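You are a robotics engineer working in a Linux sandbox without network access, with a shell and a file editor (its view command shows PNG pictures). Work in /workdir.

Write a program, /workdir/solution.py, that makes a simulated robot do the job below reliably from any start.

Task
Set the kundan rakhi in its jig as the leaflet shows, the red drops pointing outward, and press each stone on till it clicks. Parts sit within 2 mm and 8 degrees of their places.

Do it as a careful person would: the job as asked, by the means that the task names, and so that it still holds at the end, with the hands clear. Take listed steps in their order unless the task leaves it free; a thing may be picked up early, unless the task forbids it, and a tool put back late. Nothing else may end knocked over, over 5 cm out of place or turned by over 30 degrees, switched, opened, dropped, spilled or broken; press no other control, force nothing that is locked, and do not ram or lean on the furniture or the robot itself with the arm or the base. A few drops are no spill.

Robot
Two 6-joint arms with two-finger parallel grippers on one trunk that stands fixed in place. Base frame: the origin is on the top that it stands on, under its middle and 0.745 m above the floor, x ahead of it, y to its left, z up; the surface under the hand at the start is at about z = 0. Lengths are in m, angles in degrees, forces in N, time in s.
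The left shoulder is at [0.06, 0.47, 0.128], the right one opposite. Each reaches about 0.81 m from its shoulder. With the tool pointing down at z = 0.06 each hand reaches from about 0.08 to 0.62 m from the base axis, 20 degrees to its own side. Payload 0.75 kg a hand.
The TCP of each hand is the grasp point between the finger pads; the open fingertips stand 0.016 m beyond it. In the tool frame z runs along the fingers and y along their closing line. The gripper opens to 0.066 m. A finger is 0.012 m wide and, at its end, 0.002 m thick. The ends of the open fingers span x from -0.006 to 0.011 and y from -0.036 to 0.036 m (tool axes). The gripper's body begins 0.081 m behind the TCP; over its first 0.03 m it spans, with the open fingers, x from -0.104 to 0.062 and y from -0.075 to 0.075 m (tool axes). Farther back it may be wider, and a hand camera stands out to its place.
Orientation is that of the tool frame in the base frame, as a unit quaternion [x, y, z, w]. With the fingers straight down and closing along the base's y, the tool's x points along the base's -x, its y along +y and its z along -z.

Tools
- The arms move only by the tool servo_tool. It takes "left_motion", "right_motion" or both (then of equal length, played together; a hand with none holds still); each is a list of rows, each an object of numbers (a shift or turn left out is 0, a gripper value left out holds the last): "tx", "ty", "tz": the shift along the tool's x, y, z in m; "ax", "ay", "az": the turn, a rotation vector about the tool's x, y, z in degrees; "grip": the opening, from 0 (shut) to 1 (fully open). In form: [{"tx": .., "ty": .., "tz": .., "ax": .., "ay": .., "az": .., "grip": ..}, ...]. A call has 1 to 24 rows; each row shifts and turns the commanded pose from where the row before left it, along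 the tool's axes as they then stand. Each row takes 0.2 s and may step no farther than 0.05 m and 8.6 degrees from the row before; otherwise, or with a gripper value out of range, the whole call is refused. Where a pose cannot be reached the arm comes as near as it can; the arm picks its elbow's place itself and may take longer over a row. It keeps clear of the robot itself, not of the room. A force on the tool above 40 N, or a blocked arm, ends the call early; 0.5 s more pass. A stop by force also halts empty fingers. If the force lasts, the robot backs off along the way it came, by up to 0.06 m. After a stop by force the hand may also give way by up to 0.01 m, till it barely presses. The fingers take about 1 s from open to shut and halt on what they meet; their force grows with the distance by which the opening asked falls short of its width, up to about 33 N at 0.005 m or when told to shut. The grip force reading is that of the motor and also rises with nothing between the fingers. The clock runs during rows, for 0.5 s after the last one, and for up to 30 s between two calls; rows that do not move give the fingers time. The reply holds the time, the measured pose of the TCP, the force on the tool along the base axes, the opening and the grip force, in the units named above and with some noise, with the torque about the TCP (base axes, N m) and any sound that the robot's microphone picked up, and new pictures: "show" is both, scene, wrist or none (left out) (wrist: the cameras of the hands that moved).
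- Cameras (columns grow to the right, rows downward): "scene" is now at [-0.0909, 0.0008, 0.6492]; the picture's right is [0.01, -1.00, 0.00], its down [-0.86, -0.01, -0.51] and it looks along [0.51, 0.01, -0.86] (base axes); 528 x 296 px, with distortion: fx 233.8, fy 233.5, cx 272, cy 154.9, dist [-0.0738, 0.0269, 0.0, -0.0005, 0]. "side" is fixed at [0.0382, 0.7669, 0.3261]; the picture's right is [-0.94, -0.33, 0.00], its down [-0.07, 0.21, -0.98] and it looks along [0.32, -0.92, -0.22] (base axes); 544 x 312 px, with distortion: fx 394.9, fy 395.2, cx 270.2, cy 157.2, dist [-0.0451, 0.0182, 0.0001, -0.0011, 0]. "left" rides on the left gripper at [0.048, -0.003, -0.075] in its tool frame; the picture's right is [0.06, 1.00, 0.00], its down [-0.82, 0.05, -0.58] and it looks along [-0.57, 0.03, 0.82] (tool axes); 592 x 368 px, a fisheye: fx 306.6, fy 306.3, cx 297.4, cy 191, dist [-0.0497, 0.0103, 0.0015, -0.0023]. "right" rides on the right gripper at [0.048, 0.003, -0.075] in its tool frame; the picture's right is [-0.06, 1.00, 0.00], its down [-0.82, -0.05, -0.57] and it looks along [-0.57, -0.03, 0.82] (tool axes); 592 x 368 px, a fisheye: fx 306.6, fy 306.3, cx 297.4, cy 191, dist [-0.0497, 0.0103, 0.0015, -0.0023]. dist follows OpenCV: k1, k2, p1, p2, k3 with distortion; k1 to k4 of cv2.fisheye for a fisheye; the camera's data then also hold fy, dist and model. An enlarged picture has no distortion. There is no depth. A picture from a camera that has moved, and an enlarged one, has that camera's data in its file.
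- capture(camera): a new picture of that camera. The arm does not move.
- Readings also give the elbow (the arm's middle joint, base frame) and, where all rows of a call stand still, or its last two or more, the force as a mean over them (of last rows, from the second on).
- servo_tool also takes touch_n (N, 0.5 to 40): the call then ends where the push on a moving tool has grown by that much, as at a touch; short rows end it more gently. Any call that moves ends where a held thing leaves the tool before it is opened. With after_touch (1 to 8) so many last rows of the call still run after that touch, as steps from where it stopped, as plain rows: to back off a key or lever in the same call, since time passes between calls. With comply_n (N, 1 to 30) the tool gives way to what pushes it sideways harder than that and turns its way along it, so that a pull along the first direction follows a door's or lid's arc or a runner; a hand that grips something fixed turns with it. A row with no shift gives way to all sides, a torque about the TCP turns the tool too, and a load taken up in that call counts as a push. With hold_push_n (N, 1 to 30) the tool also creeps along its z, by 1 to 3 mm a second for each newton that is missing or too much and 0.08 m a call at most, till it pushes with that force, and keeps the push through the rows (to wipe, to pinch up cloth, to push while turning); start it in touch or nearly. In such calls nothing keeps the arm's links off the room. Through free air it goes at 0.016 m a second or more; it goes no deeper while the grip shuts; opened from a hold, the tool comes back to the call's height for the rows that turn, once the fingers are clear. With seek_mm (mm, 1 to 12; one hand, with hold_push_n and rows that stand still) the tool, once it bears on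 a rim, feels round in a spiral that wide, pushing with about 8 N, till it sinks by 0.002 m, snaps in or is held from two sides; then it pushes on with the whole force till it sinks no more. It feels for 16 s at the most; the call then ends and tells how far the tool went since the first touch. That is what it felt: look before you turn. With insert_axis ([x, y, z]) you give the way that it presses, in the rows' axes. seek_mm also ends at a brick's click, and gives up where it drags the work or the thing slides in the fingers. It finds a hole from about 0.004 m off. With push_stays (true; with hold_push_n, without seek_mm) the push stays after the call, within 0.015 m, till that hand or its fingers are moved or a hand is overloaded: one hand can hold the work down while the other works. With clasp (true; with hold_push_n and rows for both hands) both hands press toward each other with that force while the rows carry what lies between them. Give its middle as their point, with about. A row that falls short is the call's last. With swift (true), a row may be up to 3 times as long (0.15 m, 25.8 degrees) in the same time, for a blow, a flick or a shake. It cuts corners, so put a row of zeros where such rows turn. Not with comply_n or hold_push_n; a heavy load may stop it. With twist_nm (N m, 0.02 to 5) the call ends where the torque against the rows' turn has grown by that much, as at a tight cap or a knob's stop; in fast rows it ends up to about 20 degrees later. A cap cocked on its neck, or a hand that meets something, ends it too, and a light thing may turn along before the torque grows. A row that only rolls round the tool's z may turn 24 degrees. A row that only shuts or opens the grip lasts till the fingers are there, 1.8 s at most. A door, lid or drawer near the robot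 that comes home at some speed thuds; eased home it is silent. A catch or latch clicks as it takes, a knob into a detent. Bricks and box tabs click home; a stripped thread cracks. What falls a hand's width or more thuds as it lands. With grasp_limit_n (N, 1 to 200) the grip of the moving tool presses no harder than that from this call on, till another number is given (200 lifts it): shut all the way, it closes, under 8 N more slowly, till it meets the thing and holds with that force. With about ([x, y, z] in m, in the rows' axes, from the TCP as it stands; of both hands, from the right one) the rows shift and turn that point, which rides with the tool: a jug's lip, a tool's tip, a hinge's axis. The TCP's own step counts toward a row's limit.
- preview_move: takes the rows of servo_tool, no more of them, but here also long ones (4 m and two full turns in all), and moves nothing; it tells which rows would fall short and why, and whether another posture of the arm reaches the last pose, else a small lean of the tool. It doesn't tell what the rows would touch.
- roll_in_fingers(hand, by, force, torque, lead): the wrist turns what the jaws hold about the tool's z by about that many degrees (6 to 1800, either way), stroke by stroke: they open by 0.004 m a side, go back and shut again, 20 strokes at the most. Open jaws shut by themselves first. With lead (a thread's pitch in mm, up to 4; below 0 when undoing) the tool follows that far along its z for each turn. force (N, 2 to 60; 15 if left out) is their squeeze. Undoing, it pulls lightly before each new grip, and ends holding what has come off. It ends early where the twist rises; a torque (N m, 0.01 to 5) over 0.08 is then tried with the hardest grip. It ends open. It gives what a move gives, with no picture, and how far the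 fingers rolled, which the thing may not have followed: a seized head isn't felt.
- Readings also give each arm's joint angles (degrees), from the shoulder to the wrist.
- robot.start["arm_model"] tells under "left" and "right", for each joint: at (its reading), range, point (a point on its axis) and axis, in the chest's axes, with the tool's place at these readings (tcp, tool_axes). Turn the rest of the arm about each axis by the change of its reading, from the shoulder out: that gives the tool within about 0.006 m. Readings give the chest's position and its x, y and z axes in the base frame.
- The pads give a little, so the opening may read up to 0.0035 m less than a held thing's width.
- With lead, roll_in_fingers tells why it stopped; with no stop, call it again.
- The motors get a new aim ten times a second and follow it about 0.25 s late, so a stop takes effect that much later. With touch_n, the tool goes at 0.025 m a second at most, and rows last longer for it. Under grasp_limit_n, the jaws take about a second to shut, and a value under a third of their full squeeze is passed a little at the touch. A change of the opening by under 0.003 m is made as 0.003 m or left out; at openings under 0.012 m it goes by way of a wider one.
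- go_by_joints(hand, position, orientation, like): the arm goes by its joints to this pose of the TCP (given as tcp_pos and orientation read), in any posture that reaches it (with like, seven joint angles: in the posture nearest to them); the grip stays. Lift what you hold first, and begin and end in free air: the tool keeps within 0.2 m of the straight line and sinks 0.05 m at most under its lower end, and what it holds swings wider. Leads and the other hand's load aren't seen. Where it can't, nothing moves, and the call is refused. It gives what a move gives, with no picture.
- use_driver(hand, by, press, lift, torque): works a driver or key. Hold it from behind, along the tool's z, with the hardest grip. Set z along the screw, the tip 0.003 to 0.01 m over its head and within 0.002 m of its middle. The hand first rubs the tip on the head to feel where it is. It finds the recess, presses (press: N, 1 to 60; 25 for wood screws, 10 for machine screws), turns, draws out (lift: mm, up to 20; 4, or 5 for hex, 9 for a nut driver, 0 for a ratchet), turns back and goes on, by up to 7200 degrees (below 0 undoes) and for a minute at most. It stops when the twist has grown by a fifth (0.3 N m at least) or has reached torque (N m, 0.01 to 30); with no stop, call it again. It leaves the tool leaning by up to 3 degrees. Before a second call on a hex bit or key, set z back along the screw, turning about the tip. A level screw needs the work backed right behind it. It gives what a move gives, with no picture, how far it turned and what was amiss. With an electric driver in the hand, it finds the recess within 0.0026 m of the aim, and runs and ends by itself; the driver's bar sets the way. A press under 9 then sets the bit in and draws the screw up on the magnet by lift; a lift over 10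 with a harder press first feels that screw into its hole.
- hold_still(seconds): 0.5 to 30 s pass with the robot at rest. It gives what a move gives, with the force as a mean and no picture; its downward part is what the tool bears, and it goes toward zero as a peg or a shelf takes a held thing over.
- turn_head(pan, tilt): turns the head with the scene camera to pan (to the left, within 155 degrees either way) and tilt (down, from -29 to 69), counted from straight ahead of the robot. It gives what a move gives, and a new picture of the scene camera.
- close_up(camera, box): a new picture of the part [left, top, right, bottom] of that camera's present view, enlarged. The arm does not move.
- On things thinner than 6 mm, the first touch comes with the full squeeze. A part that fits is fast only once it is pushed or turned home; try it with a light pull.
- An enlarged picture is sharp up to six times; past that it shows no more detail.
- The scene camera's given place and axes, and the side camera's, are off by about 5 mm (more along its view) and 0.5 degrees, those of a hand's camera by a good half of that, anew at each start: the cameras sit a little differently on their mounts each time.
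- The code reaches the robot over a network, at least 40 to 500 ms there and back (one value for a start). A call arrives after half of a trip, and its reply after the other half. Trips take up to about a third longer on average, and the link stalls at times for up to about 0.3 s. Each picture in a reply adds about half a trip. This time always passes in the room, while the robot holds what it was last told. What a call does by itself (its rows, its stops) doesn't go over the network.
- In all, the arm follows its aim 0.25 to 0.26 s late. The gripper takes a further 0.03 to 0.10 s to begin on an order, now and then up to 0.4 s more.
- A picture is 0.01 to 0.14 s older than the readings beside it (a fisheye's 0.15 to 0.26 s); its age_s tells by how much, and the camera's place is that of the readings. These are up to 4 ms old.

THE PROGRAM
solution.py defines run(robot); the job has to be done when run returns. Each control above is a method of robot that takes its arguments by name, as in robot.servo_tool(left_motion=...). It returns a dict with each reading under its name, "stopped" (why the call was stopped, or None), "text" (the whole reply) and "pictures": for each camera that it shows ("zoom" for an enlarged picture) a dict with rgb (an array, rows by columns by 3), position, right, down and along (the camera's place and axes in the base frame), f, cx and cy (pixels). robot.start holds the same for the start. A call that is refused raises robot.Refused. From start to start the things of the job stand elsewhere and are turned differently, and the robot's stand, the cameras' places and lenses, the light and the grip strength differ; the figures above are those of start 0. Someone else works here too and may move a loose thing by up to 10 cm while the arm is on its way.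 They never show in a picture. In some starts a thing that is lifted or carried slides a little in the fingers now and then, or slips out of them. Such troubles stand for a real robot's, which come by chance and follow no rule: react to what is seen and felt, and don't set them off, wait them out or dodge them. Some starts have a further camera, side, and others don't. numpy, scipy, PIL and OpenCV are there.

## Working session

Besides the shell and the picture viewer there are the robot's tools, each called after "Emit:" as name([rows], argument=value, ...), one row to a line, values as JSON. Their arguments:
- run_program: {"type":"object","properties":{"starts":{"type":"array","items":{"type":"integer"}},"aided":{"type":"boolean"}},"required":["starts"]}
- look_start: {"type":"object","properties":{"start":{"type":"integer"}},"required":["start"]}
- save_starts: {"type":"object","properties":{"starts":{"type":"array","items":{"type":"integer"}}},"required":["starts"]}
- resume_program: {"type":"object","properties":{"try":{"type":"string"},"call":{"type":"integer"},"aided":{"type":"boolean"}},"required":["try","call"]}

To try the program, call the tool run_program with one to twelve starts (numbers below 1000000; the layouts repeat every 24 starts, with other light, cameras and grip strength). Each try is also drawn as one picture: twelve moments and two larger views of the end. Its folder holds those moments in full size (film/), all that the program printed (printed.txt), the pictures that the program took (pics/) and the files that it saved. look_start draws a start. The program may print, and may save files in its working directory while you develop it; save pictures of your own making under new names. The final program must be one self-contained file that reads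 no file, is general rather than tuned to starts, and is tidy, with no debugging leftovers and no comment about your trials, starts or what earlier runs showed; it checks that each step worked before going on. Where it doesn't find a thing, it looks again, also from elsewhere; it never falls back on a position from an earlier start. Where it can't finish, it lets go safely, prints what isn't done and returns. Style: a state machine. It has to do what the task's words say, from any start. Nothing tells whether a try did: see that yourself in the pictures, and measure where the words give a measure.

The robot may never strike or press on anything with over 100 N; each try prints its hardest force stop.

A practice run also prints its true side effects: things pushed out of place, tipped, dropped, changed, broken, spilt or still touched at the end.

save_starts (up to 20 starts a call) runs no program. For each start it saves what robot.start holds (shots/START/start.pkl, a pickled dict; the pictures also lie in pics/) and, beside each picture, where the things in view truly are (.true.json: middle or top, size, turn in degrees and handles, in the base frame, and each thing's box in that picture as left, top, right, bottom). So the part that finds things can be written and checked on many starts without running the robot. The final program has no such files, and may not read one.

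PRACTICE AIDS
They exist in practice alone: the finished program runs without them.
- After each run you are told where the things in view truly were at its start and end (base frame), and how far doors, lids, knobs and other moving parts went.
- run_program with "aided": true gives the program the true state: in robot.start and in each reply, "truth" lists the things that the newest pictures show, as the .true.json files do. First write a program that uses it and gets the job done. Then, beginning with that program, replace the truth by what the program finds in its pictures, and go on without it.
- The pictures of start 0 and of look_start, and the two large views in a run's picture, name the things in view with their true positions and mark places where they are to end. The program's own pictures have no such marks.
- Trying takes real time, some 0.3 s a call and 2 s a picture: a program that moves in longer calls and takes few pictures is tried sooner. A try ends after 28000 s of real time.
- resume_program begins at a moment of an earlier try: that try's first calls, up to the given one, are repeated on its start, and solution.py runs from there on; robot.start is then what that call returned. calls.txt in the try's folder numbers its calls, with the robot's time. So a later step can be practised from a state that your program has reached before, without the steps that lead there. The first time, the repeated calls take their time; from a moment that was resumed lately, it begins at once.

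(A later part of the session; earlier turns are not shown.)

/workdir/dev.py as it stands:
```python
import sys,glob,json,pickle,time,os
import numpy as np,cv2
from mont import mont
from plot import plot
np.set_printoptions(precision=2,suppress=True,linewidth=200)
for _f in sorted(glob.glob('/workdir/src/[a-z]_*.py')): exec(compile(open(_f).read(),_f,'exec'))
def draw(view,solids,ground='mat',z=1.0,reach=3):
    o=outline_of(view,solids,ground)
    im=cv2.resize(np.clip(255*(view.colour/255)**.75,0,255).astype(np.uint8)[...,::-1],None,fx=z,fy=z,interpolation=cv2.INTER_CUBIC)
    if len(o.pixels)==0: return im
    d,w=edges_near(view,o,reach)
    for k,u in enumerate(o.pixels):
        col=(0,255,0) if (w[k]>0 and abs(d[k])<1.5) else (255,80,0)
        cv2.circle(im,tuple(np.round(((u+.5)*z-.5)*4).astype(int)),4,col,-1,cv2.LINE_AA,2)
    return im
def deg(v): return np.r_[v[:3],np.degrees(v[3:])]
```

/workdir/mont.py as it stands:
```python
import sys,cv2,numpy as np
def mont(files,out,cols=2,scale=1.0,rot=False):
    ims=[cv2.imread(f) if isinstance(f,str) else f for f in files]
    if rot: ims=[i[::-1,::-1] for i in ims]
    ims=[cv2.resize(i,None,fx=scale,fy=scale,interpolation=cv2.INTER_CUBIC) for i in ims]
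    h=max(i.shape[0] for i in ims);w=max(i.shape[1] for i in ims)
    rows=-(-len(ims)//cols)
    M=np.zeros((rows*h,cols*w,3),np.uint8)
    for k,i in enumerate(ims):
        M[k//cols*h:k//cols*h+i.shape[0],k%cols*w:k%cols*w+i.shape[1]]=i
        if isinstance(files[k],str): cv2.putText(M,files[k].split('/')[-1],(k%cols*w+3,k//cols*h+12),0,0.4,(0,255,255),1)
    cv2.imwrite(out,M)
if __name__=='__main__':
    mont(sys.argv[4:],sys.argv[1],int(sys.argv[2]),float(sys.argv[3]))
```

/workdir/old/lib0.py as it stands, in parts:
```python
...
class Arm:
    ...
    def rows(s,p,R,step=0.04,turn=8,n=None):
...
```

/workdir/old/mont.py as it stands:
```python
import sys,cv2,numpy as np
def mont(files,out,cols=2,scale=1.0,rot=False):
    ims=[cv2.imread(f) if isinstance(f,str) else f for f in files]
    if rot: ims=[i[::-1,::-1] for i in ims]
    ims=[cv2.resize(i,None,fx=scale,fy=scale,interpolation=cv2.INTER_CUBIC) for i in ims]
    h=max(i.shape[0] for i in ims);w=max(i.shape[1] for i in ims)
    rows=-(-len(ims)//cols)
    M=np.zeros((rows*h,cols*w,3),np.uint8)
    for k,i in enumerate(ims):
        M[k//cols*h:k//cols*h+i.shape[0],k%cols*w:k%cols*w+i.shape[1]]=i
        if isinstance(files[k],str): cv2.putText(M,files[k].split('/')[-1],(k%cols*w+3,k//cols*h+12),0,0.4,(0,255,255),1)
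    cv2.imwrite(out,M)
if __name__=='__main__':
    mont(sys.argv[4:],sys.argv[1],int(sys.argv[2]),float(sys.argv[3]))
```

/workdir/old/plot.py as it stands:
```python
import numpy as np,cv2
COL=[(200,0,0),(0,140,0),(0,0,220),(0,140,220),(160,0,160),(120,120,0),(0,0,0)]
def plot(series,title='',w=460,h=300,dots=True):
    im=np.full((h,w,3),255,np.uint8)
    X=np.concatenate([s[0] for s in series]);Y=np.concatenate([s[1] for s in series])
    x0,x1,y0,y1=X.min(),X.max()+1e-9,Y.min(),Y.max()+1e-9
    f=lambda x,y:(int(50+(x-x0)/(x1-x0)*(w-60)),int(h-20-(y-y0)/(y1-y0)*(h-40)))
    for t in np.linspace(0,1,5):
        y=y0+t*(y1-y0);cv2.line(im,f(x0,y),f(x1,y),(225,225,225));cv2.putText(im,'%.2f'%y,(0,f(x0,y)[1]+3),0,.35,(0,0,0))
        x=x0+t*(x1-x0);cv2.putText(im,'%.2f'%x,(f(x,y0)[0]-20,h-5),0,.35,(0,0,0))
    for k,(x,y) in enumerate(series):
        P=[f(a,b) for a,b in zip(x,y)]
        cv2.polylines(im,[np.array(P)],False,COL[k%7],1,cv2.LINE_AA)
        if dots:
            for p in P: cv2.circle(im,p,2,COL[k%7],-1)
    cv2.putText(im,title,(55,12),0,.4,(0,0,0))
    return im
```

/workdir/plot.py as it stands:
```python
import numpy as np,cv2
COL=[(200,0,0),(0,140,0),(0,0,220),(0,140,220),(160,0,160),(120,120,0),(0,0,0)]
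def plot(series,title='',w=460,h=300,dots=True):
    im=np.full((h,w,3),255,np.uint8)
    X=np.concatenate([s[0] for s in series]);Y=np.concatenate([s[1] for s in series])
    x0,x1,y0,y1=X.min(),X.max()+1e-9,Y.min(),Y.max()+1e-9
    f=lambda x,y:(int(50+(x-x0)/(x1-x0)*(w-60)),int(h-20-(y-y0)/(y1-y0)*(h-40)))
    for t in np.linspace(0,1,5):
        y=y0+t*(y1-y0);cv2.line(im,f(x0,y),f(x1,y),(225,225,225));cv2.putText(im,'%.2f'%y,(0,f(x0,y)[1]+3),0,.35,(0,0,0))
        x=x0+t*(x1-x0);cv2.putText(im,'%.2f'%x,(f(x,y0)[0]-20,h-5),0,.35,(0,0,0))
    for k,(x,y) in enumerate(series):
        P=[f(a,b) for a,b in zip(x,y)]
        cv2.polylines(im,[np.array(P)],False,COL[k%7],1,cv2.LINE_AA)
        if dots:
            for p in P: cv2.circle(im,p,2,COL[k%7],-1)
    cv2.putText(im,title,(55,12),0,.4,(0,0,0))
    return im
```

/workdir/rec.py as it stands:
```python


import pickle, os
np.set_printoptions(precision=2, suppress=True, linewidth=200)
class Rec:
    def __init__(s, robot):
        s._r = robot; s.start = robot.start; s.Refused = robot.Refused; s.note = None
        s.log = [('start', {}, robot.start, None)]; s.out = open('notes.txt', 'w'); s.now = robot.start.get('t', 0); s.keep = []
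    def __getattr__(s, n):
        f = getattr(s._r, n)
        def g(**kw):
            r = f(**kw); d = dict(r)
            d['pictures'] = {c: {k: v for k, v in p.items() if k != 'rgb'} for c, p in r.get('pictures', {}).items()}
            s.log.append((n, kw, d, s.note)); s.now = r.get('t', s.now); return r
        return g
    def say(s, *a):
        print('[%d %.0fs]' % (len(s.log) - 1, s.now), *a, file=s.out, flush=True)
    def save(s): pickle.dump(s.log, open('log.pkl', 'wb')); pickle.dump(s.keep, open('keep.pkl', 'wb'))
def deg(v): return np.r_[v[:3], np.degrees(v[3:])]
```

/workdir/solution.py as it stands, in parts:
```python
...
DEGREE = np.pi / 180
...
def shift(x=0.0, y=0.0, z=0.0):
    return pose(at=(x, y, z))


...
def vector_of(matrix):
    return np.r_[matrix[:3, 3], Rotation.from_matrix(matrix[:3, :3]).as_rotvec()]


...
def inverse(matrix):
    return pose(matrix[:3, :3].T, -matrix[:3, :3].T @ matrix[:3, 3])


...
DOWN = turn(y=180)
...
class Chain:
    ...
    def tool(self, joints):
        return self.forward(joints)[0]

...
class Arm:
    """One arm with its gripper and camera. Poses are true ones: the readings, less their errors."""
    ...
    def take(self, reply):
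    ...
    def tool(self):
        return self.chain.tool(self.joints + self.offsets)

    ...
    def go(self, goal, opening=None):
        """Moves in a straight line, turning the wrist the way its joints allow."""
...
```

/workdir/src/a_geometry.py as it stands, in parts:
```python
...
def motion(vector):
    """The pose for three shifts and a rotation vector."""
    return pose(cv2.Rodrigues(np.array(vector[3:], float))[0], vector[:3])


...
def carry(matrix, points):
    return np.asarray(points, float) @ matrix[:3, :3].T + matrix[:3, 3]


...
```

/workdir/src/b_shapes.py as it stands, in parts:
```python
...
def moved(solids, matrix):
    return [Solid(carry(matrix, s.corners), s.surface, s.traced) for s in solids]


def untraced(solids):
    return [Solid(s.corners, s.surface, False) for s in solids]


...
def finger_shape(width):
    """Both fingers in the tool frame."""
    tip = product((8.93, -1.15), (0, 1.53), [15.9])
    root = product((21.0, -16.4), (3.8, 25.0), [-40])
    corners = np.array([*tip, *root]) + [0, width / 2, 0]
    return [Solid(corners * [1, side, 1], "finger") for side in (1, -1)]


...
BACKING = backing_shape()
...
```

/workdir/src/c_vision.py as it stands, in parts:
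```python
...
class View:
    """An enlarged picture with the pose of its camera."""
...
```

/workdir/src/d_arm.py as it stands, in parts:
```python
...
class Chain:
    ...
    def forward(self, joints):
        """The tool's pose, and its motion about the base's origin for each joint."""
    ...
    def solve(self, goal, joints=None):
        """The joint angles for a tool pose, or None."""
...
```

View /workdir/runs/010_start9/film.png

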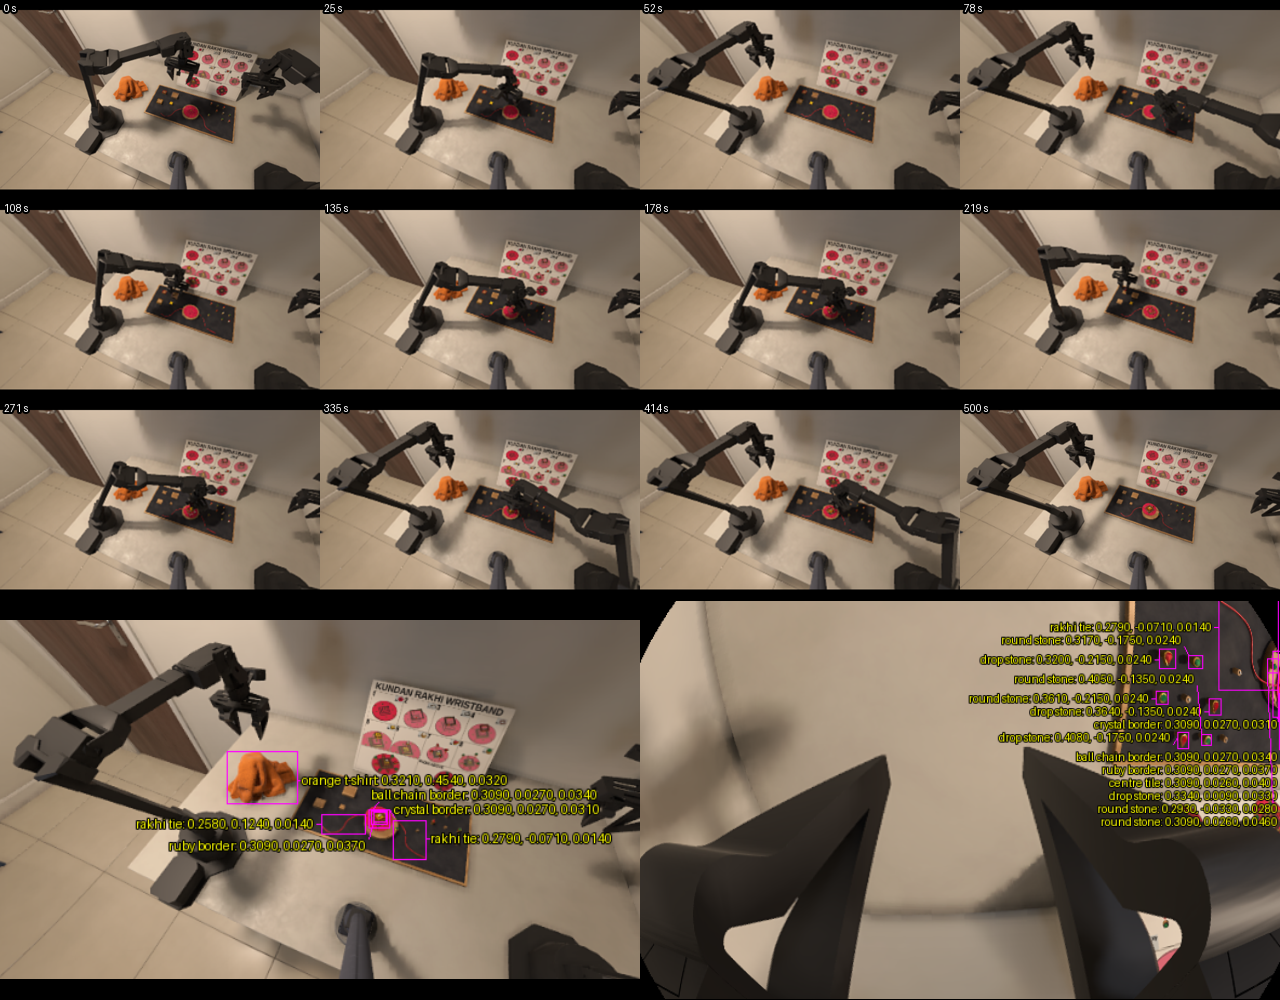

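```bash
cd /workdir && ls runs/010_start9/pics | sed -n 8,16p; cat > ov.py <<'E'
from dev import *
def load(run):
    log=pickle.load(open(f'runs/{run}/log.pkl','rb'));keep=pickle.load(open(f'runs/{run}/keep.pkl','rb'))
    files=sorted(glob.glob(f'runs/{run}/pics/*zoom*.png'))
    zc=[i for i,l in enumerate(log) if 'zoom' in l[2].get('pictures',{})]
    assert len(files)==len(zc),(len(files),len(zc))
    fm=dict(zip(zc,files))
    def view(call,camera=None):
        p=dict(log[call][2]['pictures']['zoom']);p['rgb']=cv2.imread(fm[call])[...,::-1].copy()
        v=View(p)
        if camera is not None: v.camera=camera
        return v
    return log,keep,view
E
python3 - <<'E'
from ov import *
log,keep,view=load('010_start9')
ims=[]
for k in keep:
    if k['tag']=='fingers':
        v=view(k['call'],k['camera']);print(v.size,v.focal,k['width'])
        im=draw(v,moved(finger_shape(k['width']),k['pose'])+untraced(moved(BACKING,k['backing'])))
        ims.append(im)
mont(ims,'pics/o1.png',2,1.0)
E
```

```text
000_side.png
006_zoom.json
006_zoom.png
009_zoom.json
009_zoom.png
013_zoom.json
013_zoom.png
019_zoom.json
019_zoom.png
[592 592] 845.6 44.900000000000006
[592 592] 833.9 20.1
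[592 592] 846.7 44.900000000000006
[592 592] 847.8 20.1
```

View /workdir/pics/o1.png

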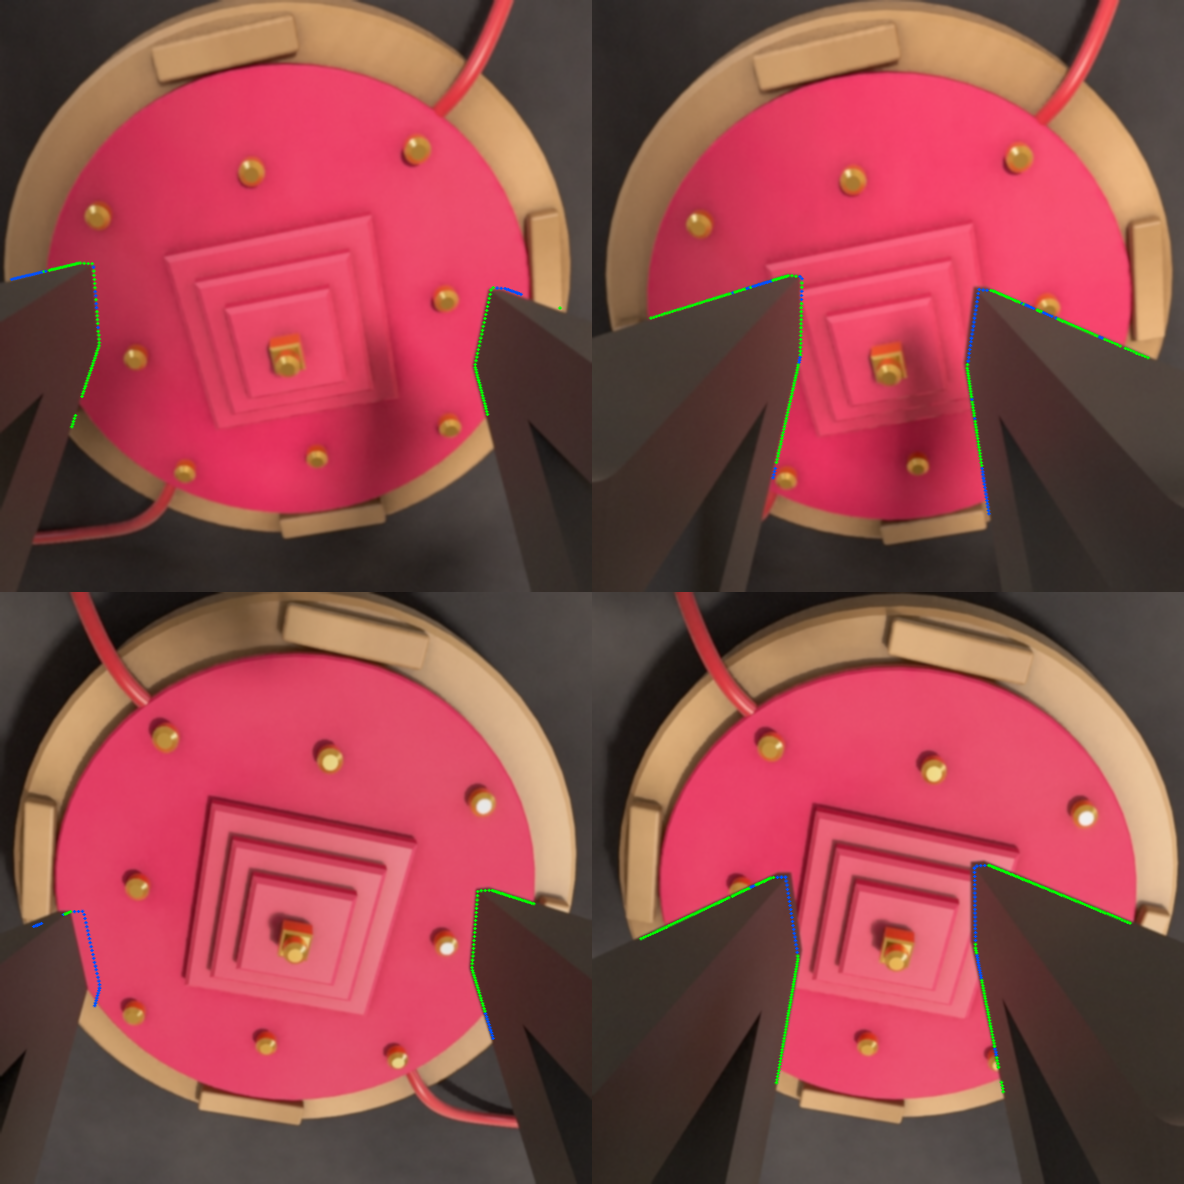

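```bash
cd /workdir && cat an6.py an7.py plot.py; python3 an7.py 010_start9 left 76 97 2>&1 | head -60
```

```text
from dev import *
run,side,a,b=sys.argv[1],sys.argv[2],int(sys.argv[3]),int(sys.argv[4])
log=pickle.load(open(f'runs/{run}/log.pkl','rb'))
class R: start=log[0][2]
A=Arm(R,side)
last=None
for k in range(a-3,b):
    n,kw,r,_=log[k]
    if n!='servo_tool': continue
    q0=A.joints;T0=A.tool;A.take(r)
    if k<a: continue
    T=T0
    for row in kw[side+'_motion']: T=T@motion([row.get(x,0)*1e3 for x in('tx','ty','tz')]+[row.get(x,0)*DEGREE for x in('ax','ay','az')])
    dc=A.chain.solve(T,q0)-q0
    print(k,'dcmd',np.degrees(dc),'dq',np.degrees(A.joints-q0),'dp',carry(A.tool,FINGERTIP)-carry(T0,FINGERTIP),r[side+'_wrist_force'])
from dev import *
log=pickle.load(open('runs/008_start5/log.pkl','rb'))
side='right'
class R: start=log[0][2]
A=Arm(R,side)
for back in(150,200,230):
  rows=[]
  for _,kw,r,n in log:
    if n and n[0]=='sweep' and n[1]==side:
        A.take(r);T,Jm=A.chain.forward(A.joints);p=carry(T,(0,0,-back));F=np.array(r[side+'_wrist_force']);M=np.array(r[side+'_moment'])*1e3
        tau=-Jm.T@np.r_[F,M+np.cross(p,F)]/1e3
        rows.append(np.r_[np.degrees(n[2]),np.degrees(A.joints),tau])
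  D=np.array(rows)[1:];ims=[];x=np.arange(len(D))
  print(back,D[:24,12:].mean(0),D[:24,12:].std(0),D[40:,12:].mean(0),D[40:,12:].std(0))
  if back==200:
    for j,kp in enumerate((43,150,150,10,37,10)):
        e=D[:,j]-D[:,6+j]
        ims.append(plot([(x,e),(x,np.degrees(D[:,12+j]/kp))],'joint %d cmd-q (blue), torque/kp (green)'%j,690,300))
    mont(ims,'/tmp/a.png',2)
import numpy as np,cv2
COL=[(200,0,0),(0,140,0),(0,0,220),(0,140,220),(160,0,160),(120,120,0),(0,0,0)]
def plot(series,title='',w=460,h=300,dots=True):
    im=np.full((h,w,3),255,np.uint8)
    X=np.concatenate([s[0] for s in series]);Y=np.concatenate([s[1] for s in series])
    x0,x1,y0,y1=X.min(),X.max()+1e-9,Y.min(),Y.max()+1e-9
    f=lambda x,y:(int(50+(x-x0)/(x1-x0)*(w-60)),int(h-20-(y-y0)/(y1-y0)*(h-40)))
    for t in np.linspace(0,1,5):
        y=y0+t*(y1-y0);cv2.line(im,f(x0,y),f(x1,y),(225,225,225));cv2.putText(im,'%.2f'%y,(0,f(x0,y)[1]+3),0,.35,(0,0,0))
        x=x0+t*(x1-x0);cv2.putText(im,'%.2f'%x,(f(x,y0)[0]-20,h-5),0,.35,(0,0,0))
    for k,(x,y) in enumerate(series):
        P=[f(a,b) for a,b in zip(x,y)]
        cv2.polylines(im,[np.array(P)],False,COL[k%7],1,cv2.LINE_AA)
        if dots:
            for p in P: cv2.circle(im,p,2,COL[k%7],-1)
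    cv2.putText(im,title,(55,12),0,.4,(0,0,0))
    return im
150 [ 0.14  0.65 -1.5   0.09 -0.38  0.03] [0.2  0.19 0.18 0.04 0.04 0.02] [-0.03 -1.86  1.31 -0.09  0.51 -0.03] [0.32 0.15 0.34 0.03 0.05 0.02]
200 [ 0.14  1.14 -1.02  0.07  0.1   0.03] [0.2  0.22 0.14 0.03 0.07 0.02] [-0.01 -2.48  0.69 -0.09 -0.11 -0.03] [0.32 0.17 0.26 0.02 0.1  0.02]
230 [ 0.14  1.43 -0.73  0.06  0.39  0.03] [0.2  0.24 0.12 0.03 0.1  0.02] [-0.01 -2.85  0.32 -0.09 -0.47 -0.03] [0.32 0.2  0.21 0.03 0.14 0.02]
```

```bash
cd /workdir && cat > x2.py <<'E'
def run(robot):
    robot=Rec(robot)
    try: main(robot)
    finally: robot.save()
def row(v): return dict(zip(("tx","ty","tz","ax","ay","az"),np.r_[v[:3]/1000,v[3:]/DEGREE].tolist()))
def main(robot):
    L,R=Arm(robot,'left'),Arm(robot,'right')
    R.go(shift(330,-423,230)@DOWN)
    a=L;a.go(shift(300,60,140)@DOWN);a.go(shift(300,60,110)@DOWN)
    def step(v,note,rest=0):
        robot.note=note;a.take(robot.servo_tool(left_motion=[row(v)]+[{'tx':0.}]*rest))
    for k in range(15): step(np.zeros(6),'zero')
    for k in range(40): step(np.r_[0,0,.5,0,0,0],'down')
    u=np.r_[(a.chain.shoulder-a.tool[:3,3])[:2],0];u/=np.linalg.norm(u);u=a.tool[:3,:3].T@u;w=np.cross([0,0,1],u)
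    for k in range(40): step(np.r_[u*.5,0,0,0],'in')
    for k in range(40): step(np.r_[-u*.5,0,0,0],'out')
    for k in range(30): step(np.r_[w*.4,0,0,0],'side')
    for k in range(30): step(np.r_[-w*.4,0,0,0],'back')
    for j in (4,3,5,2,1):
      for sg in (1,-1):
        for k in range(25):
            d=np.zeros(6);d[j]=sg*.1*DEGREE
            step(vector_of(inverse(a.tool)@a.chain.tool(a.joints+d)),'j%d%+d'%(j,sg))
E
cat src/[a-d]_*.py rec.py x2.py > solution.py
```

```text
(no output)
```

Emit:
run_program(starts=[9])

```text
start 9: the program ran to its end; ended at 392 s after 448 calls; force stops 0; side effects: none; picture: runs/011_start9/film.png
truly, at the start (base frame, m): crystal border middle [0.385, 0.145, 0.023], turned -90.0 degrees; ball chain border middle [0.303, 0.22, 0.023], turned -90.0 degrees; ruby border middle [0.385, 0.22, 0.023], turned -90.0 degrees; centre tile middle [0.315, 0.147, 0.022], turned -90.0 degrees; drop stone middle [0.408, -0.095, 0.024], turned 0.0 degrees; drop stone middle [0.408, -0.175, 0.024], turned 0.0 degrees; drop stone middle [0.364, -0.135, 0.024], turned 0.0 degrees; drop stone middle [0.32, -0.215, 0.024], turned 0.0 degrees; round stone middle [0.405, -0.135, 0.024], turned -90.0 degrees; round stone middle [0.361, -0.215, 0.024], turned -90.0 degrees; round stone middle [0.317, -0.095, 0.024], turned -90.0 degrees; round stone middle [0.317, -0.175, 0.024], turned -90.0 degrees; round stone middle [0.361, -0.175, 0.024], turned -90.0 degrees; rakhi backing middle [0.298, 0.015, 0.034], turned -90.0 degrees; rakhi tie middle [0.255, 0.119, 0.014]; rakhi board middle [0.323, 0.015, 0.014], turned -90.0 degrees
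truly, at the end (base frame, m): crystal border middle [0.385, 0.145, 0.023], turned -90.0 degrees; ball chain border middle [0.303, 0.22, 0.023], turned -90.0 degrees; ruby border middle [0.385, 0.22, 0.023], turned -90.0 degrees; centre tile middle [0.315, 0.147, 0.022], turned -90.0 degrees; drop stone middle [0.408, -0.095, 0.024], turned 0.0 degrees; drop stone middle [0.408, -0.175, 0.024], turned 0.0 degrees; drop stone middle [0.364, -0.135, 0.024], turned 0.0 degrees; drop stone middle [0.32, -0.215, 0.024], turned 0.0 degrees; round stone middle [0.405, -0.135, 0.024], turned -90.0 degrees; round stone middle [0.361, -0.215, 0.024], turned -90.0 degrees; round stone middle [0.317, -0.095, 0.024], turned -90.0 degrees; round stone middle [0.317, -0.175, 0.024], turned -90.0 degrees; round stone middle [0.361, -0.175, 0.024], turned -90.0 degrees; rakhi backing middle [0.298, 0.015, 0.034], turned -90.0 degrees; rakhi board middle [0.323, 0.015, 0.014], turned -90.0 degrees; rakhi tie middle [0.255, 0.119, 0.014]
```

```bash
cd /workdir && cat > an8.py <<'E'
from dev import *
log=pickle.load(open('runs/011_start9/log.pkl','rb'));side='left'
class R: start=log[0][2]
A=Arm(R,side);rows=[];C=None;notes=[]
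for n,kw,r,note in log[1:]:
    if side+'_motion' not in kw: continue
    A.take(r)
    if note is None: C=A.tool;qc=A.joints;continue
    for row in kw[side+'_motion']: C=C@motion([row.get(x,0)*1e3 for x in('tx','ty','tz')]+[row.get(x,0)*DEGREE for x in('ax','ay','az')])
    qc=A.chain.solve(C,qc)
    T,Jm=A.chain.forward(A.joints);p=carry(T,(0,0,-200));F=np.array(r[side+'_wrist_force']);M=np.array(r[side+'_moment'])*1e3
    tau=-Jm.T@np.r_[F,M+np.cross(p,F)]/1e3
    rows.append(np.r_[np.degrees(qc),np.degrees(A.joints),tau]);notes.append(note)
D=np.array(rows);x=np.arange(len(D));ims=[]
print([(n,notes.index(n)) for n in dict.fromkeys(notes)])
for j,kp in enumerate((43,150,150,10,37,10)):
    z=D[0,6+j]
    s=[(x,D[:,j]-z),(x,D[:,6+j]-z)]
    if j in(1,2): s.append((x,D[:,6+j]-z+np.degrees(D[:,12+j]/kp)))
    ims.append(plot(s,'joint %d cmd (blue), q (green), q+torque/kp (red)'%j,1400,260,False))
mont(ims,'pics/o1.png',1)
E
python3 an8.py
```

```text
[('zero', 0), ('down', 15), ('in', 55), ('out', 95), ('side', 135), ('back', 165), ('j4+1', 195), ('j4-1', 220), ('j3+1', 245), ('j3-1', 270), ('j5+1', 295), ('j5-1', 320), ('j2+1', 345), ('j2-1', 370), ('j1+1', 395), ('j1-1', 420)]
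```

View /workdir/pics/o1.png

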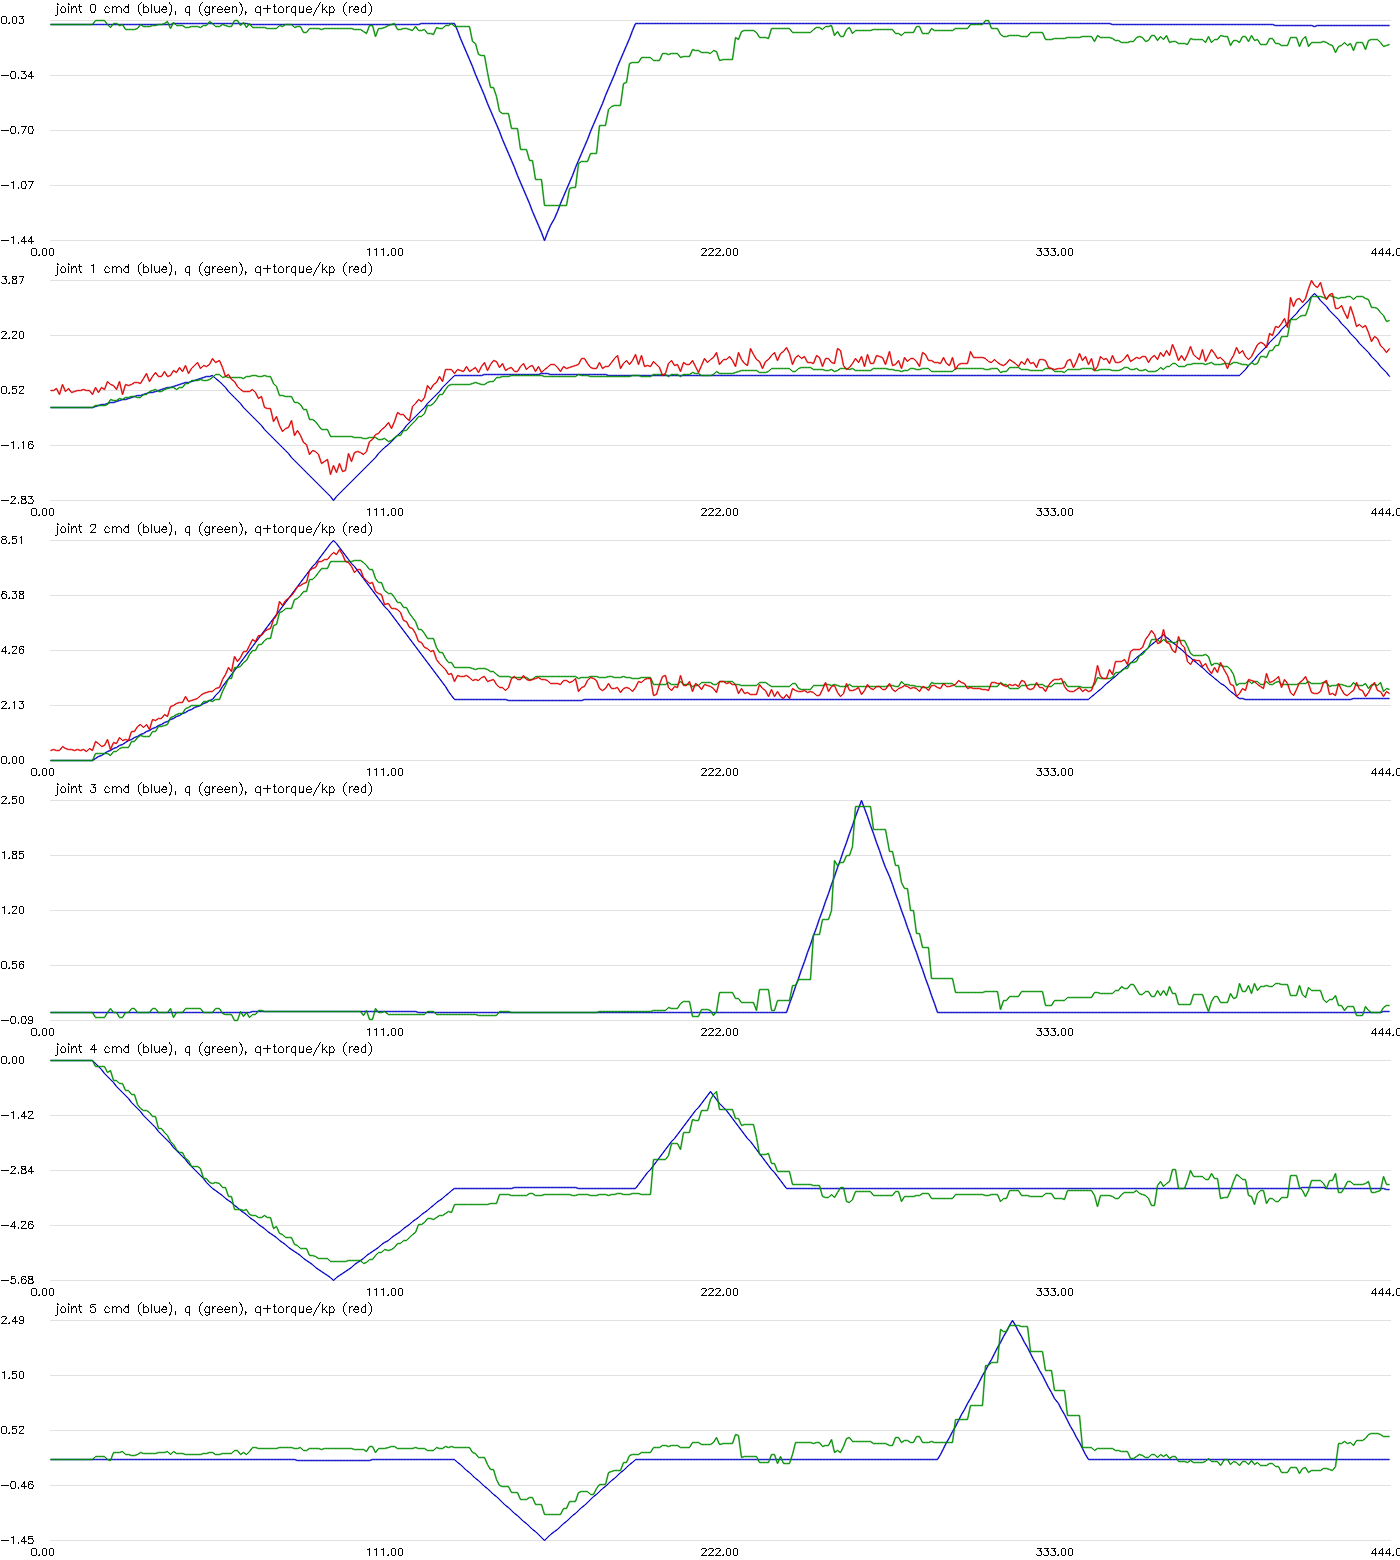

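```bash
cd /workdir && cat >> an8.py <<'E'
for a,b in((10,30),(136,150),(193,212),(345,375)):
  for k in range(a,b): print(k,notes[k],'cmd',D[k,:6]-D[a,:6],'q',D[k,6:12]-D[a,6:12],'tau',D[k,[13,14,16]])
print(log[250][1],log[250][2]['text'])
E
python3 an8.py
```

```text
[('zero', 0), ('down', 15), ('in', 55), ('out', 95), ('side', 135), ('back', 165), ('j4+1', 195), ('j4-1', 220), ('j3+1', 245), ('j3-1', 270), ('j5+1', 295), ('j5-1', 320), ('j2+1', 345), ('j2-1', 370), ('j1+1', 395), ('j1-1', 420)]
10 zero cmd [0. 0. 0. 0. 0. 0.] q [0. 0. 0. 0. 0. 0.] tau [ 1.3   0.97 -0.2 ]
11 zero cmd [0. 0. 0. 0. 0. 0.] q [0. 0. 0. 0. 0. 0.] tau [ 1.39  1.02 -0.21]
12 zero cmd [0. 0. 0. 0. 0. 0.] q [0. 0. 0. 0. 0. 0.] tau [ 1.33  0.84 -0.22]
13 zero cmd [0. 0. 0. 0. 0. 0.] q [0. 0. 0. 0. 0. 0.] tau [ 1.32  1.18 -0.18]
14 zero cmd [0. 0. 0. 0. 0. 0.] q [0. 0. 0. 0. 0. 0.] tau [ 0.98  0.99 -0.2 ]
15 down cmd [ 0.    0.02  0.06  0.   -0.08 -0.  ] q [ 0.03  0.03  0.24 -0.06 -0.17  0.04] tau [ 1.44  1.28 -0.21]
16 down cmd [ 0.    0.04  0.12  0.   -0.17 -0.  ] q [ 0.03  0.03  0.24 -0.06 -0.17  0.04] tau [ 1.05  1.1  -0.21]
17 down cmd [ 0.    0.07  0.19  0.   -0.25 -0.  ] q [ 0.03  0.03  0.24 -0.06 -0.17  0.04] tau [ 1.49  0.78 -0.23]
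18 down cmd [ 0.    0.09  0.25  0.   -0.34 -0.  ] q [ 0.03  0.03  0.24 -0.06 -0.17  0.04] tau [ 1.3   0.86 -0.21]
19 down cmd [ 0.    0.11  0.31  0.   -0.42 -0.  ] q [-0.    0.08  0.24  0.   -0.32 -0.  ] tau [ 1.79  1.45 -0.2 ]
20 down cmd [ 0.    0.13  0.37  0.   -0.5  -0.  ] q [-0.02  0.24  0.18  0.04 -0.26 -0.03] tau [ 1.16  0.62 -0.19]
21 down cmd [ 0.    0.15  0.43  0.   -0.59 -0.  ] q [ 0.01  0.21  0.32  0.   -0.53  0.12] tau [ 1.2   0.98 -0.23]
22 down cmd [ 0.    0.18  0.49  0.   -0.67 -0.  ] q [ 0.01  0.21  0.32  0.   -0.53  0.12] tau [ 0.83  0.86 -0.21]
23 down cmd [ 0.    0.2   0.56  0.   -0.76 -0.  ] q [-0.01  0.25  0.45 -0.06 -0.61  0.12] tau [ 1.36  1.07 -0.22]
24 down cmd [ 0.    0.22  0.62  0.   -0.84 -0.  ] q [ 0.    0.24  0.47 -0.06 -0.61  0.13] tau [ 0.39  0.76 -0.2 ]
25 down cmd [ 0.    0.25  0.68  0.   -0.92 -0.  ] q [-0.03  0.29  0.48  0.   -0.78  0.08] tau [ 1.06  0.84 -0.2 ]
26 down cmd [ 0.    0.27  0.74  0.   -1.01 -0.  ] q [-0.03  0.29  0.48  0.   -0.78  0.08] tau [ 0.94  0.69 -0.2 ]
27 down cmd [ 0.    0.29  0.8   0.   -1.09 -0.  ] q [-0.03  0.31  0.73  0.04 -0.88  0.07] tau [ 0.96  0.99 -0.19]
28 down cmd [ 0.    0.32  0.86  0.   -1.17 -0.  ] q [-0.03  0.31  0.73  0.04 -0.88  0.07] tau [ 1.16  0.94 -0.16]
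29 down cmd [ 0.    0.34  0.92  0.   -1.26 -0.  ] q [-0.02  0.28  0.87  0.   -1.16  0.09] tau [ 1.26  1.1  -0.2 ]
136 side cmd [0. 0. 0. 0. 0. 0.] q [0. 0. 0. 0. 0. 0.] tau [ 1.12 -0.86  0.07]
137 side cmd [-0.05  0.   -0.    0.    0.   -0.05] q [0. 0. 0. 0. 0. 0.] tau [ 1.   -0.9   0.07]
138 side cmd [-0.1  0.  -0.   0.   0.  -0.1] q [0. 0. 0. 0. 0. 0.] tau [ 1.46 -0.8   0.09]
139 side cmd [-0.14  0.   -0.    0.    0.   -0.14] q [0. 0. 0. 0. 0. 0.] tau [ 1.03 -0.95  0.09]
140 side cmd [-0.19  0.   -0.    0.    0.   -0.19] q [-0.1   0.03 -0.04 -0.    0.   -0.1 ] tau [ 1.08 -1.15  0.16]
141 side cmd [-0.24  0.   -0.    0.    0.   -0.24] q [-0.11  0.04 -0.05 -0.    0.01 -0.11] tau [ 1.23 -1.06  0.12]
142 side cmd [-0.29  0.   -0.01  0.    0.   -0.29] q [-0.19  0.02 -0.03 -0.    0.01 -0.19] tau [ 0.87 -1.16  0.07]
143 side cmd [-0.34  0.   -0.01  0.    0.   -0.34] q [-0.2   0.   -0.01 -0.    0.   -0.19] tau [ 1.45 -0.94  0.17]
144 side cmd [-0.39  0.01 -0.01  0.    0.   -0.39] q [-0.2   0.   -0.01 -0.    0.   -0.19] tau [ 1.71 -0.83  0.12]
145 side cmd [-0.43  0.01 -0.01  0.    0.   -0.43] q [-0.31  0.05 -0.06 -0.    0.01 -0.31] tau [ 1.   -1.23  0.14]
146 side cmd [-0.48  0.01 -0.01  0.    0.   -0.48] q [-0.41  0.07 -0.12 -0.    0.05 -0.41] tau [ 1.42 -0.95  0.15]
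147 side cmd [-0.53  0.01 -0.01  0.    0.01 -0.53] q [-0.41  0.07 -0.12 -0.    0.05 -0.41] tau [ 1.72 -0.82  0.13]
148 side cmd [-0.58  0.01 -0.01  0.    0.01 -0.58] q [-0.47  0.2  -0.24 -0.    0.03 -0.58] tau [ 1.28 -1.09  0.19]
149 side cmd [-0.63  0.01 -0.02  0.    0.01 -0.63] q [-0.57  0.22 -0.32  0.04  0.26 -0.69] tau [ 0.79 -1.16  0.18]
193 back cmd [0. 0. 0. 0. 0. 0.] q [0. 0. 0. 0. 0. 0.] tau [ 1.25 -1.3   0.25]
194 back cmd [ 0.05 -0.    0.   -0.   -0.    0.05] q [0. 0. 0. 0. 0. 0.] tau [ 1.71 -0.94  0.08]
195 j4+1 cmd [ 0.05 -0.    0.   -0.    0.1   0.05] q [0. 0. 0. 0. 0. 0.] tau [ 0.92 -0.3  -0.09]
196 j4+1 cmd [ 0.05 -0.    0.   -0.    0.2   0.05] q [ 0.04 -0.01  0.02  0.   -0.01  0.04] tau [ 1.65 -0.48  0.22]
197 j4+1 cmd [ 0.05 -0.    0.   -0.    0.3   0.05] q [ 0.04 -0.01  0.02  0.   -0.01  0.04] tau [ 0.79 -0.15  0.07]
198 j4+1 cmd [ 0.05 -0.    0.   -0.    0.4   0.05] q [ 0.04 -0.01  0.02  0.   -0.01  0.04] tau [ 0.85 -0.1   0.05]
199 j4+1 cmd [ 0.05 -0.    0.   -0.    0.5   0.05] q [ 0.04 -0.01  0.02  0.   -0.01  0.04] tau [ 0.77 -0.07  0.08]
200 j4+1 cmd [ 0.05 -0.    0.   -0.    0.6   0.05] q [ 0.02  0.04 -0.25  0.01  0.88  0.13] tau [ 1.   -1.11  0.1 ]
201 j4+1 cmd [ 0.05 -0.    0.   -0.    0.7   0.05] q [ 0.02  0.04 -0.25  0.01  0.88  0.13] tau [ 0.79 -0.98  0.12]
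202 j4+1 cmd [ 0.05 -0.    0.   -0.    0.8   0.05] q [ 0.02  0.04 -0.25  0.01  0.88  0.13] tau [ 0.53  0.02 -0.05]
203 j4+1 cmd [ 0.05 -0.    0.   -0.    0.9   0.05] q [ 0.06  0.04 -0.26  0.01  0.89  0.18] tau [-0.1   0.84 -0.25]
204 j4+1 cmd [ 0.05 -0.    0.   -0.    1.    0.05] q [ 0.06  0.04 -0.26  0.01  0.89  0.18] tau [ 0.1   0.94 -0.16]
205 j4+1 cmd [ 0.05 -0.    0.   -0.    1.1   0.05] q [ 0.05 -0.02 -0.16  0.05  1.    0.16] tau [ 1.   -0.57  0.18]
206 j4+1 cmd [ 0.05 -0.    0.   -0.    1.2   0.05] q [ 0.06  0.04 -0.26  0.03  1.29  0.17] tau [ 1.11 -0.58  0.21]
207 j4+1 cmd [ 0.05 -0.    0.   -0.    1.3   0.05] q [ 0.06  0.04 -0.26  0.03  1.29  0.17] tau [ 0.66 -0.23  0.15]
208 j4+1 cmd [ 0.05 -0.    0.   -0.    1.4   0.05] q [ 0.06  0.04 -0.26  0.03  1.29  0.17] tau [ 0.76 -0.23  0.11]
209 j4+1 cmd [ 0.05 -0.    0.   -0.    1.5   0.05] q [ 0.04 -0.02 -0.15  0.09  1.15  0.13] tau [ 0.41  0.69 -0.18]
210 j4+1 cmd [ 0.05 -0.    0.   -0.01  1.6   0.05] q [ 0.04  0.04 -0.23  0.12  1.58  0.13] tau [ 0.95 -0.19  0.16]
211 j4+1 cmd [ 0.05 -0.    0.   -0.01  1.7   0.05] q [ 0.04  0.04 -0.23  0.12  1.58  0.13] tau [ 0.8  -0.12  0.12]
345 j2+1 cmd [0. 0. 0. 0. 0. 0.] q [0. 0. 0. 0. 0. 0.] tau [ 0.85 -0.28  0.11]
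346 j2+1 cmd [-0.  -0.   0.1 -0.  -0.   0. ] q [-0.03 -0.05  0.1   0.06 -0.15 -0.05] tau [ 0.03  0.27 -0.23]
347 j2+1 cmd [-0.  -0.   0.2 -0.  -0.   0. ] q [ 0.01 -0.06  0.39  0.06 -0.43 -0.01] tau [ 0.34  1.21 -0.19]
348 j2+1 cmd [-0.  -0.   0.3 -0.  -0.   0. ] q [-0.01 -0.02  0.32  0.04 -0.14 -0.02] tau [1.04 0.3  0.21]
349 j2+1 cmd [-0.  -0.   0.4 -0.  -0.   0. ] q [-0.01 -0.02  0.32  0.04 -0.14 -0.02] tau [0.78 0.08 0.21]
350 j2+1 cmd [-0.  -0.   0.5 -0.  -0.   0. ] q [-0.01 -0.02  0.32  0.04 -0.14 -0.02] tau [0.84 0.05 0.22]
351 j2+1 cmd [-0.  -0.   0.6 -0.  -0.   0. ] q [-0.01 -0.02  0.32  0.04 -0.14 -0.02] tau [ 0.44  0.91 -0.1 ]
352 j2+1 cmd [-0.  -0.   0.7 -0.  -0.   0. ] q [-0.01 -0.07  0.39  0.04 -0.17 -0.03] tau [1.21 0.3  0.23]
353 j2+1 cmd [-0.  -0.   0.8 -0.  -0.   0. ] q [-0.03 -0.06  0.58  0.09 -0.21 -0.06] tau [ 0.62  1.1  -0.17]
354 j2+1 cmd [-0.  -0.   0.9 -0.  -0.   0. ] q [-0.03 -0.06  0.58  0.09 -0.21 -0.06] tau [0.64 1.06 0.13]
355 j2+1 cmd [-0.   -0.    1.01 -0.   -0.    0.  ] q [-0.04 -0.02  0.62  0.13 -0.13 -0.08] tau [ 0.62  0.96 -0.05]
356 j2+1 cmd [-0.   -0.    1.11 -0.   -0.    0.  ] q [-0.04  0.04  0.73  0.11 -0.05 -0.08] tau [ 0.73  0.84 -0.12]
357 j2+1 cmd [-0.   -0.    1.21 -0.01 -0.    0.  ] q [-0.04  0.04  0.73  0.11 -0.05 -0.08] tau [1.04 0.37 0.22]
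358 j2+1 cmd [-0.   -0.    1.31 -0.01 -0.    0.  ] q [-0.04 -0.02  0.96  0.15 -0.06 -0.2 ] tau [ 0.61  1.11 -0.13]
359 j2+1 cmd [-0.   -0.    1.41 -0.01 -0.    0.  ] q [-0.04 -0.02  0.96  0.15 -0.06 -0.2 ] tau [0.8  1.34 0.18]
360 j2+1 cmd [-0.   -0.    1.51 -0.01 -0.    0.  ] q [-0.01  0.    1.    0.09 -0.02 -0.15] tau [ 0.89  1.15 -0.05]
361 j2+1 cmd [-0.01 -0.    1.61 -0.01 -0.    0.  ] q [-0.   -0.05  1.23  0.03 -0.1  -0.13] tau [0.93 0.65 0.08]
362 j2+1 cmd [-0.01 -0.01  1.71 -0.01 -0.    0.  ] q [-0.01 -0.06  1.26  0.03 -0.11 -0.14] tau [ 1.11  0.76 -0.  ]
363 j2+1 cmd [-0.01 -0.01  1.81 -0.01 -0.    0.  ] q [-0.03 -0.02  1.41  0.08 -0.15 -0.17] tau [ 1.02  1.17 -0.17]
364 j2+1 cmd [-0.01 -0.01  1.91 -0.01 -0.    0.  ] q [-0.03 -0.08  1.54  0.08 -0.23 -0.17] tau [ 0.71  1.15 -0.05]
365 j2+1 cmd [-0.01 -0.01  2.01 -0.01 -0.    0.  ] q [ 0.   -0.1   1.84  0.02 -0.4  -0.12] tau [ 1.14  0.96 -0.12]
366 j2+1 cmd [-0.01 -0.01  2.11 -0.01 -0.    0.  ] q [ 0.   -0.1   1.84  0.02 -0.4  -0.12] tau [1.29 0.56 0.12]
367 j2+1 cmd [-0.01 -0.01  2.21 -0.01 -0.    0.  ] q [-0.03 -0.04  1.84  0.08  0.11 -0.17] tau [ 0.86 -0.37  0.21]
368 j2+1 cmd [-0.01 -0.01  2.31 -0.01 -0.    0.  ] q [-0.    0.03  1.74  0.02  0.23 -0.13] tau [ 1.22 -0.01  0.1 ]
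369 j2+1 cmd [-0.01 -0.01  2.41 -0.01 -0.    0.  ] q [-0.02 -0.01  1.83  0.08  0.09 -0.17] tau [ 0.99  1.08 -0.2 ]
370 j2-1 cmd [-0.01 -0.01  2.31 -0.01 -0.    0.  ] q [ 0.    0.07  1.75  0.02  0.18 -0.12] tau [ 1.23 -0.01  0.14]
371 j2-1 cmd [-0.01 -0.01  2.21 -0.01 -0.    0.  ] q [-0.04  0.07  1.76  0.12  0.23 -0.2 ] tau [ 0.9  -0.2   0.22]
372 j2-1 cmd [-0.01 -0.01  2.11 -0.01 -0.    0.  ] q [-0.03  0.16  1.72  0.05  0.53 -0.17] tau [ 1.54 -0.81  0.23]
373 j2-1 cmd [-0.01 -0.01  2.01 -0.01 -0.    0.  ] q [-0.03  0.16  1.72  0.05  0.53 -0.17] tau [ 0.98 -1.03  0.2 ]
374 j2-1 cmd [-0.01 -0.01  1.91 -0.01 -0.    0.  ] q [-0.05  0.08  1.83 -0.08  0.04 -0.26] tau [ 0.47  0.4  -0.21]
{'left_motion': [{'tx': 0.0002909353663856109, 'ty': -0.00016968230744139845, 'tz': -4.6520615002521027e-07, 'ax': 0.0486347762497374, 'ay': 0.0834595585029302, 'az': -0.02586813935391903}]} t: 219.0
left_tcp_pos: [0.2987, 0.0619, 0.0867]
left_orientation: [-0.005, 1.0, 0.004, -0.007]
left_wrist_force: [-1.9, 4.0, 0.2]
left_moment: [0.22, 0.02, -0.04]
left_width: 0.066
left_gripper_force: 0.1
left_joint angles: [59.5, 26.6, 0.0, 79.5, 0.5, 74.8, 59.9]
left_elbow: [0.155, 0.3081, 0.37]
right_tcp_pos: [0.3289, -0.4235, 0.2326]
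right_orientation: [0.0, 1.0, 0.004, 0.0]
right_wrist_force: [6.6, 0.9, 3.4]
right_moment: [0.03, 0.2, 0.01]
right_width: 0.066
right_gripper_force: 0.1
right_joint angles: [9.5, -16.4, 0.0, 106.4, 0.4, 89.9, 9.5]
right_elbow: [0.033, -0.475, 0.433]
left joints allow a turn about the tool's z of: [230.0, -110.0]
chest position: [0.0, 0.0, 0.1279]
chest axes: [[1.0, 0.0, 0.0], [0.0, 1.0, 0.0], [0.0, 0.0, 1.0]]
head pan, tilt: [21.6, 57.1]
```

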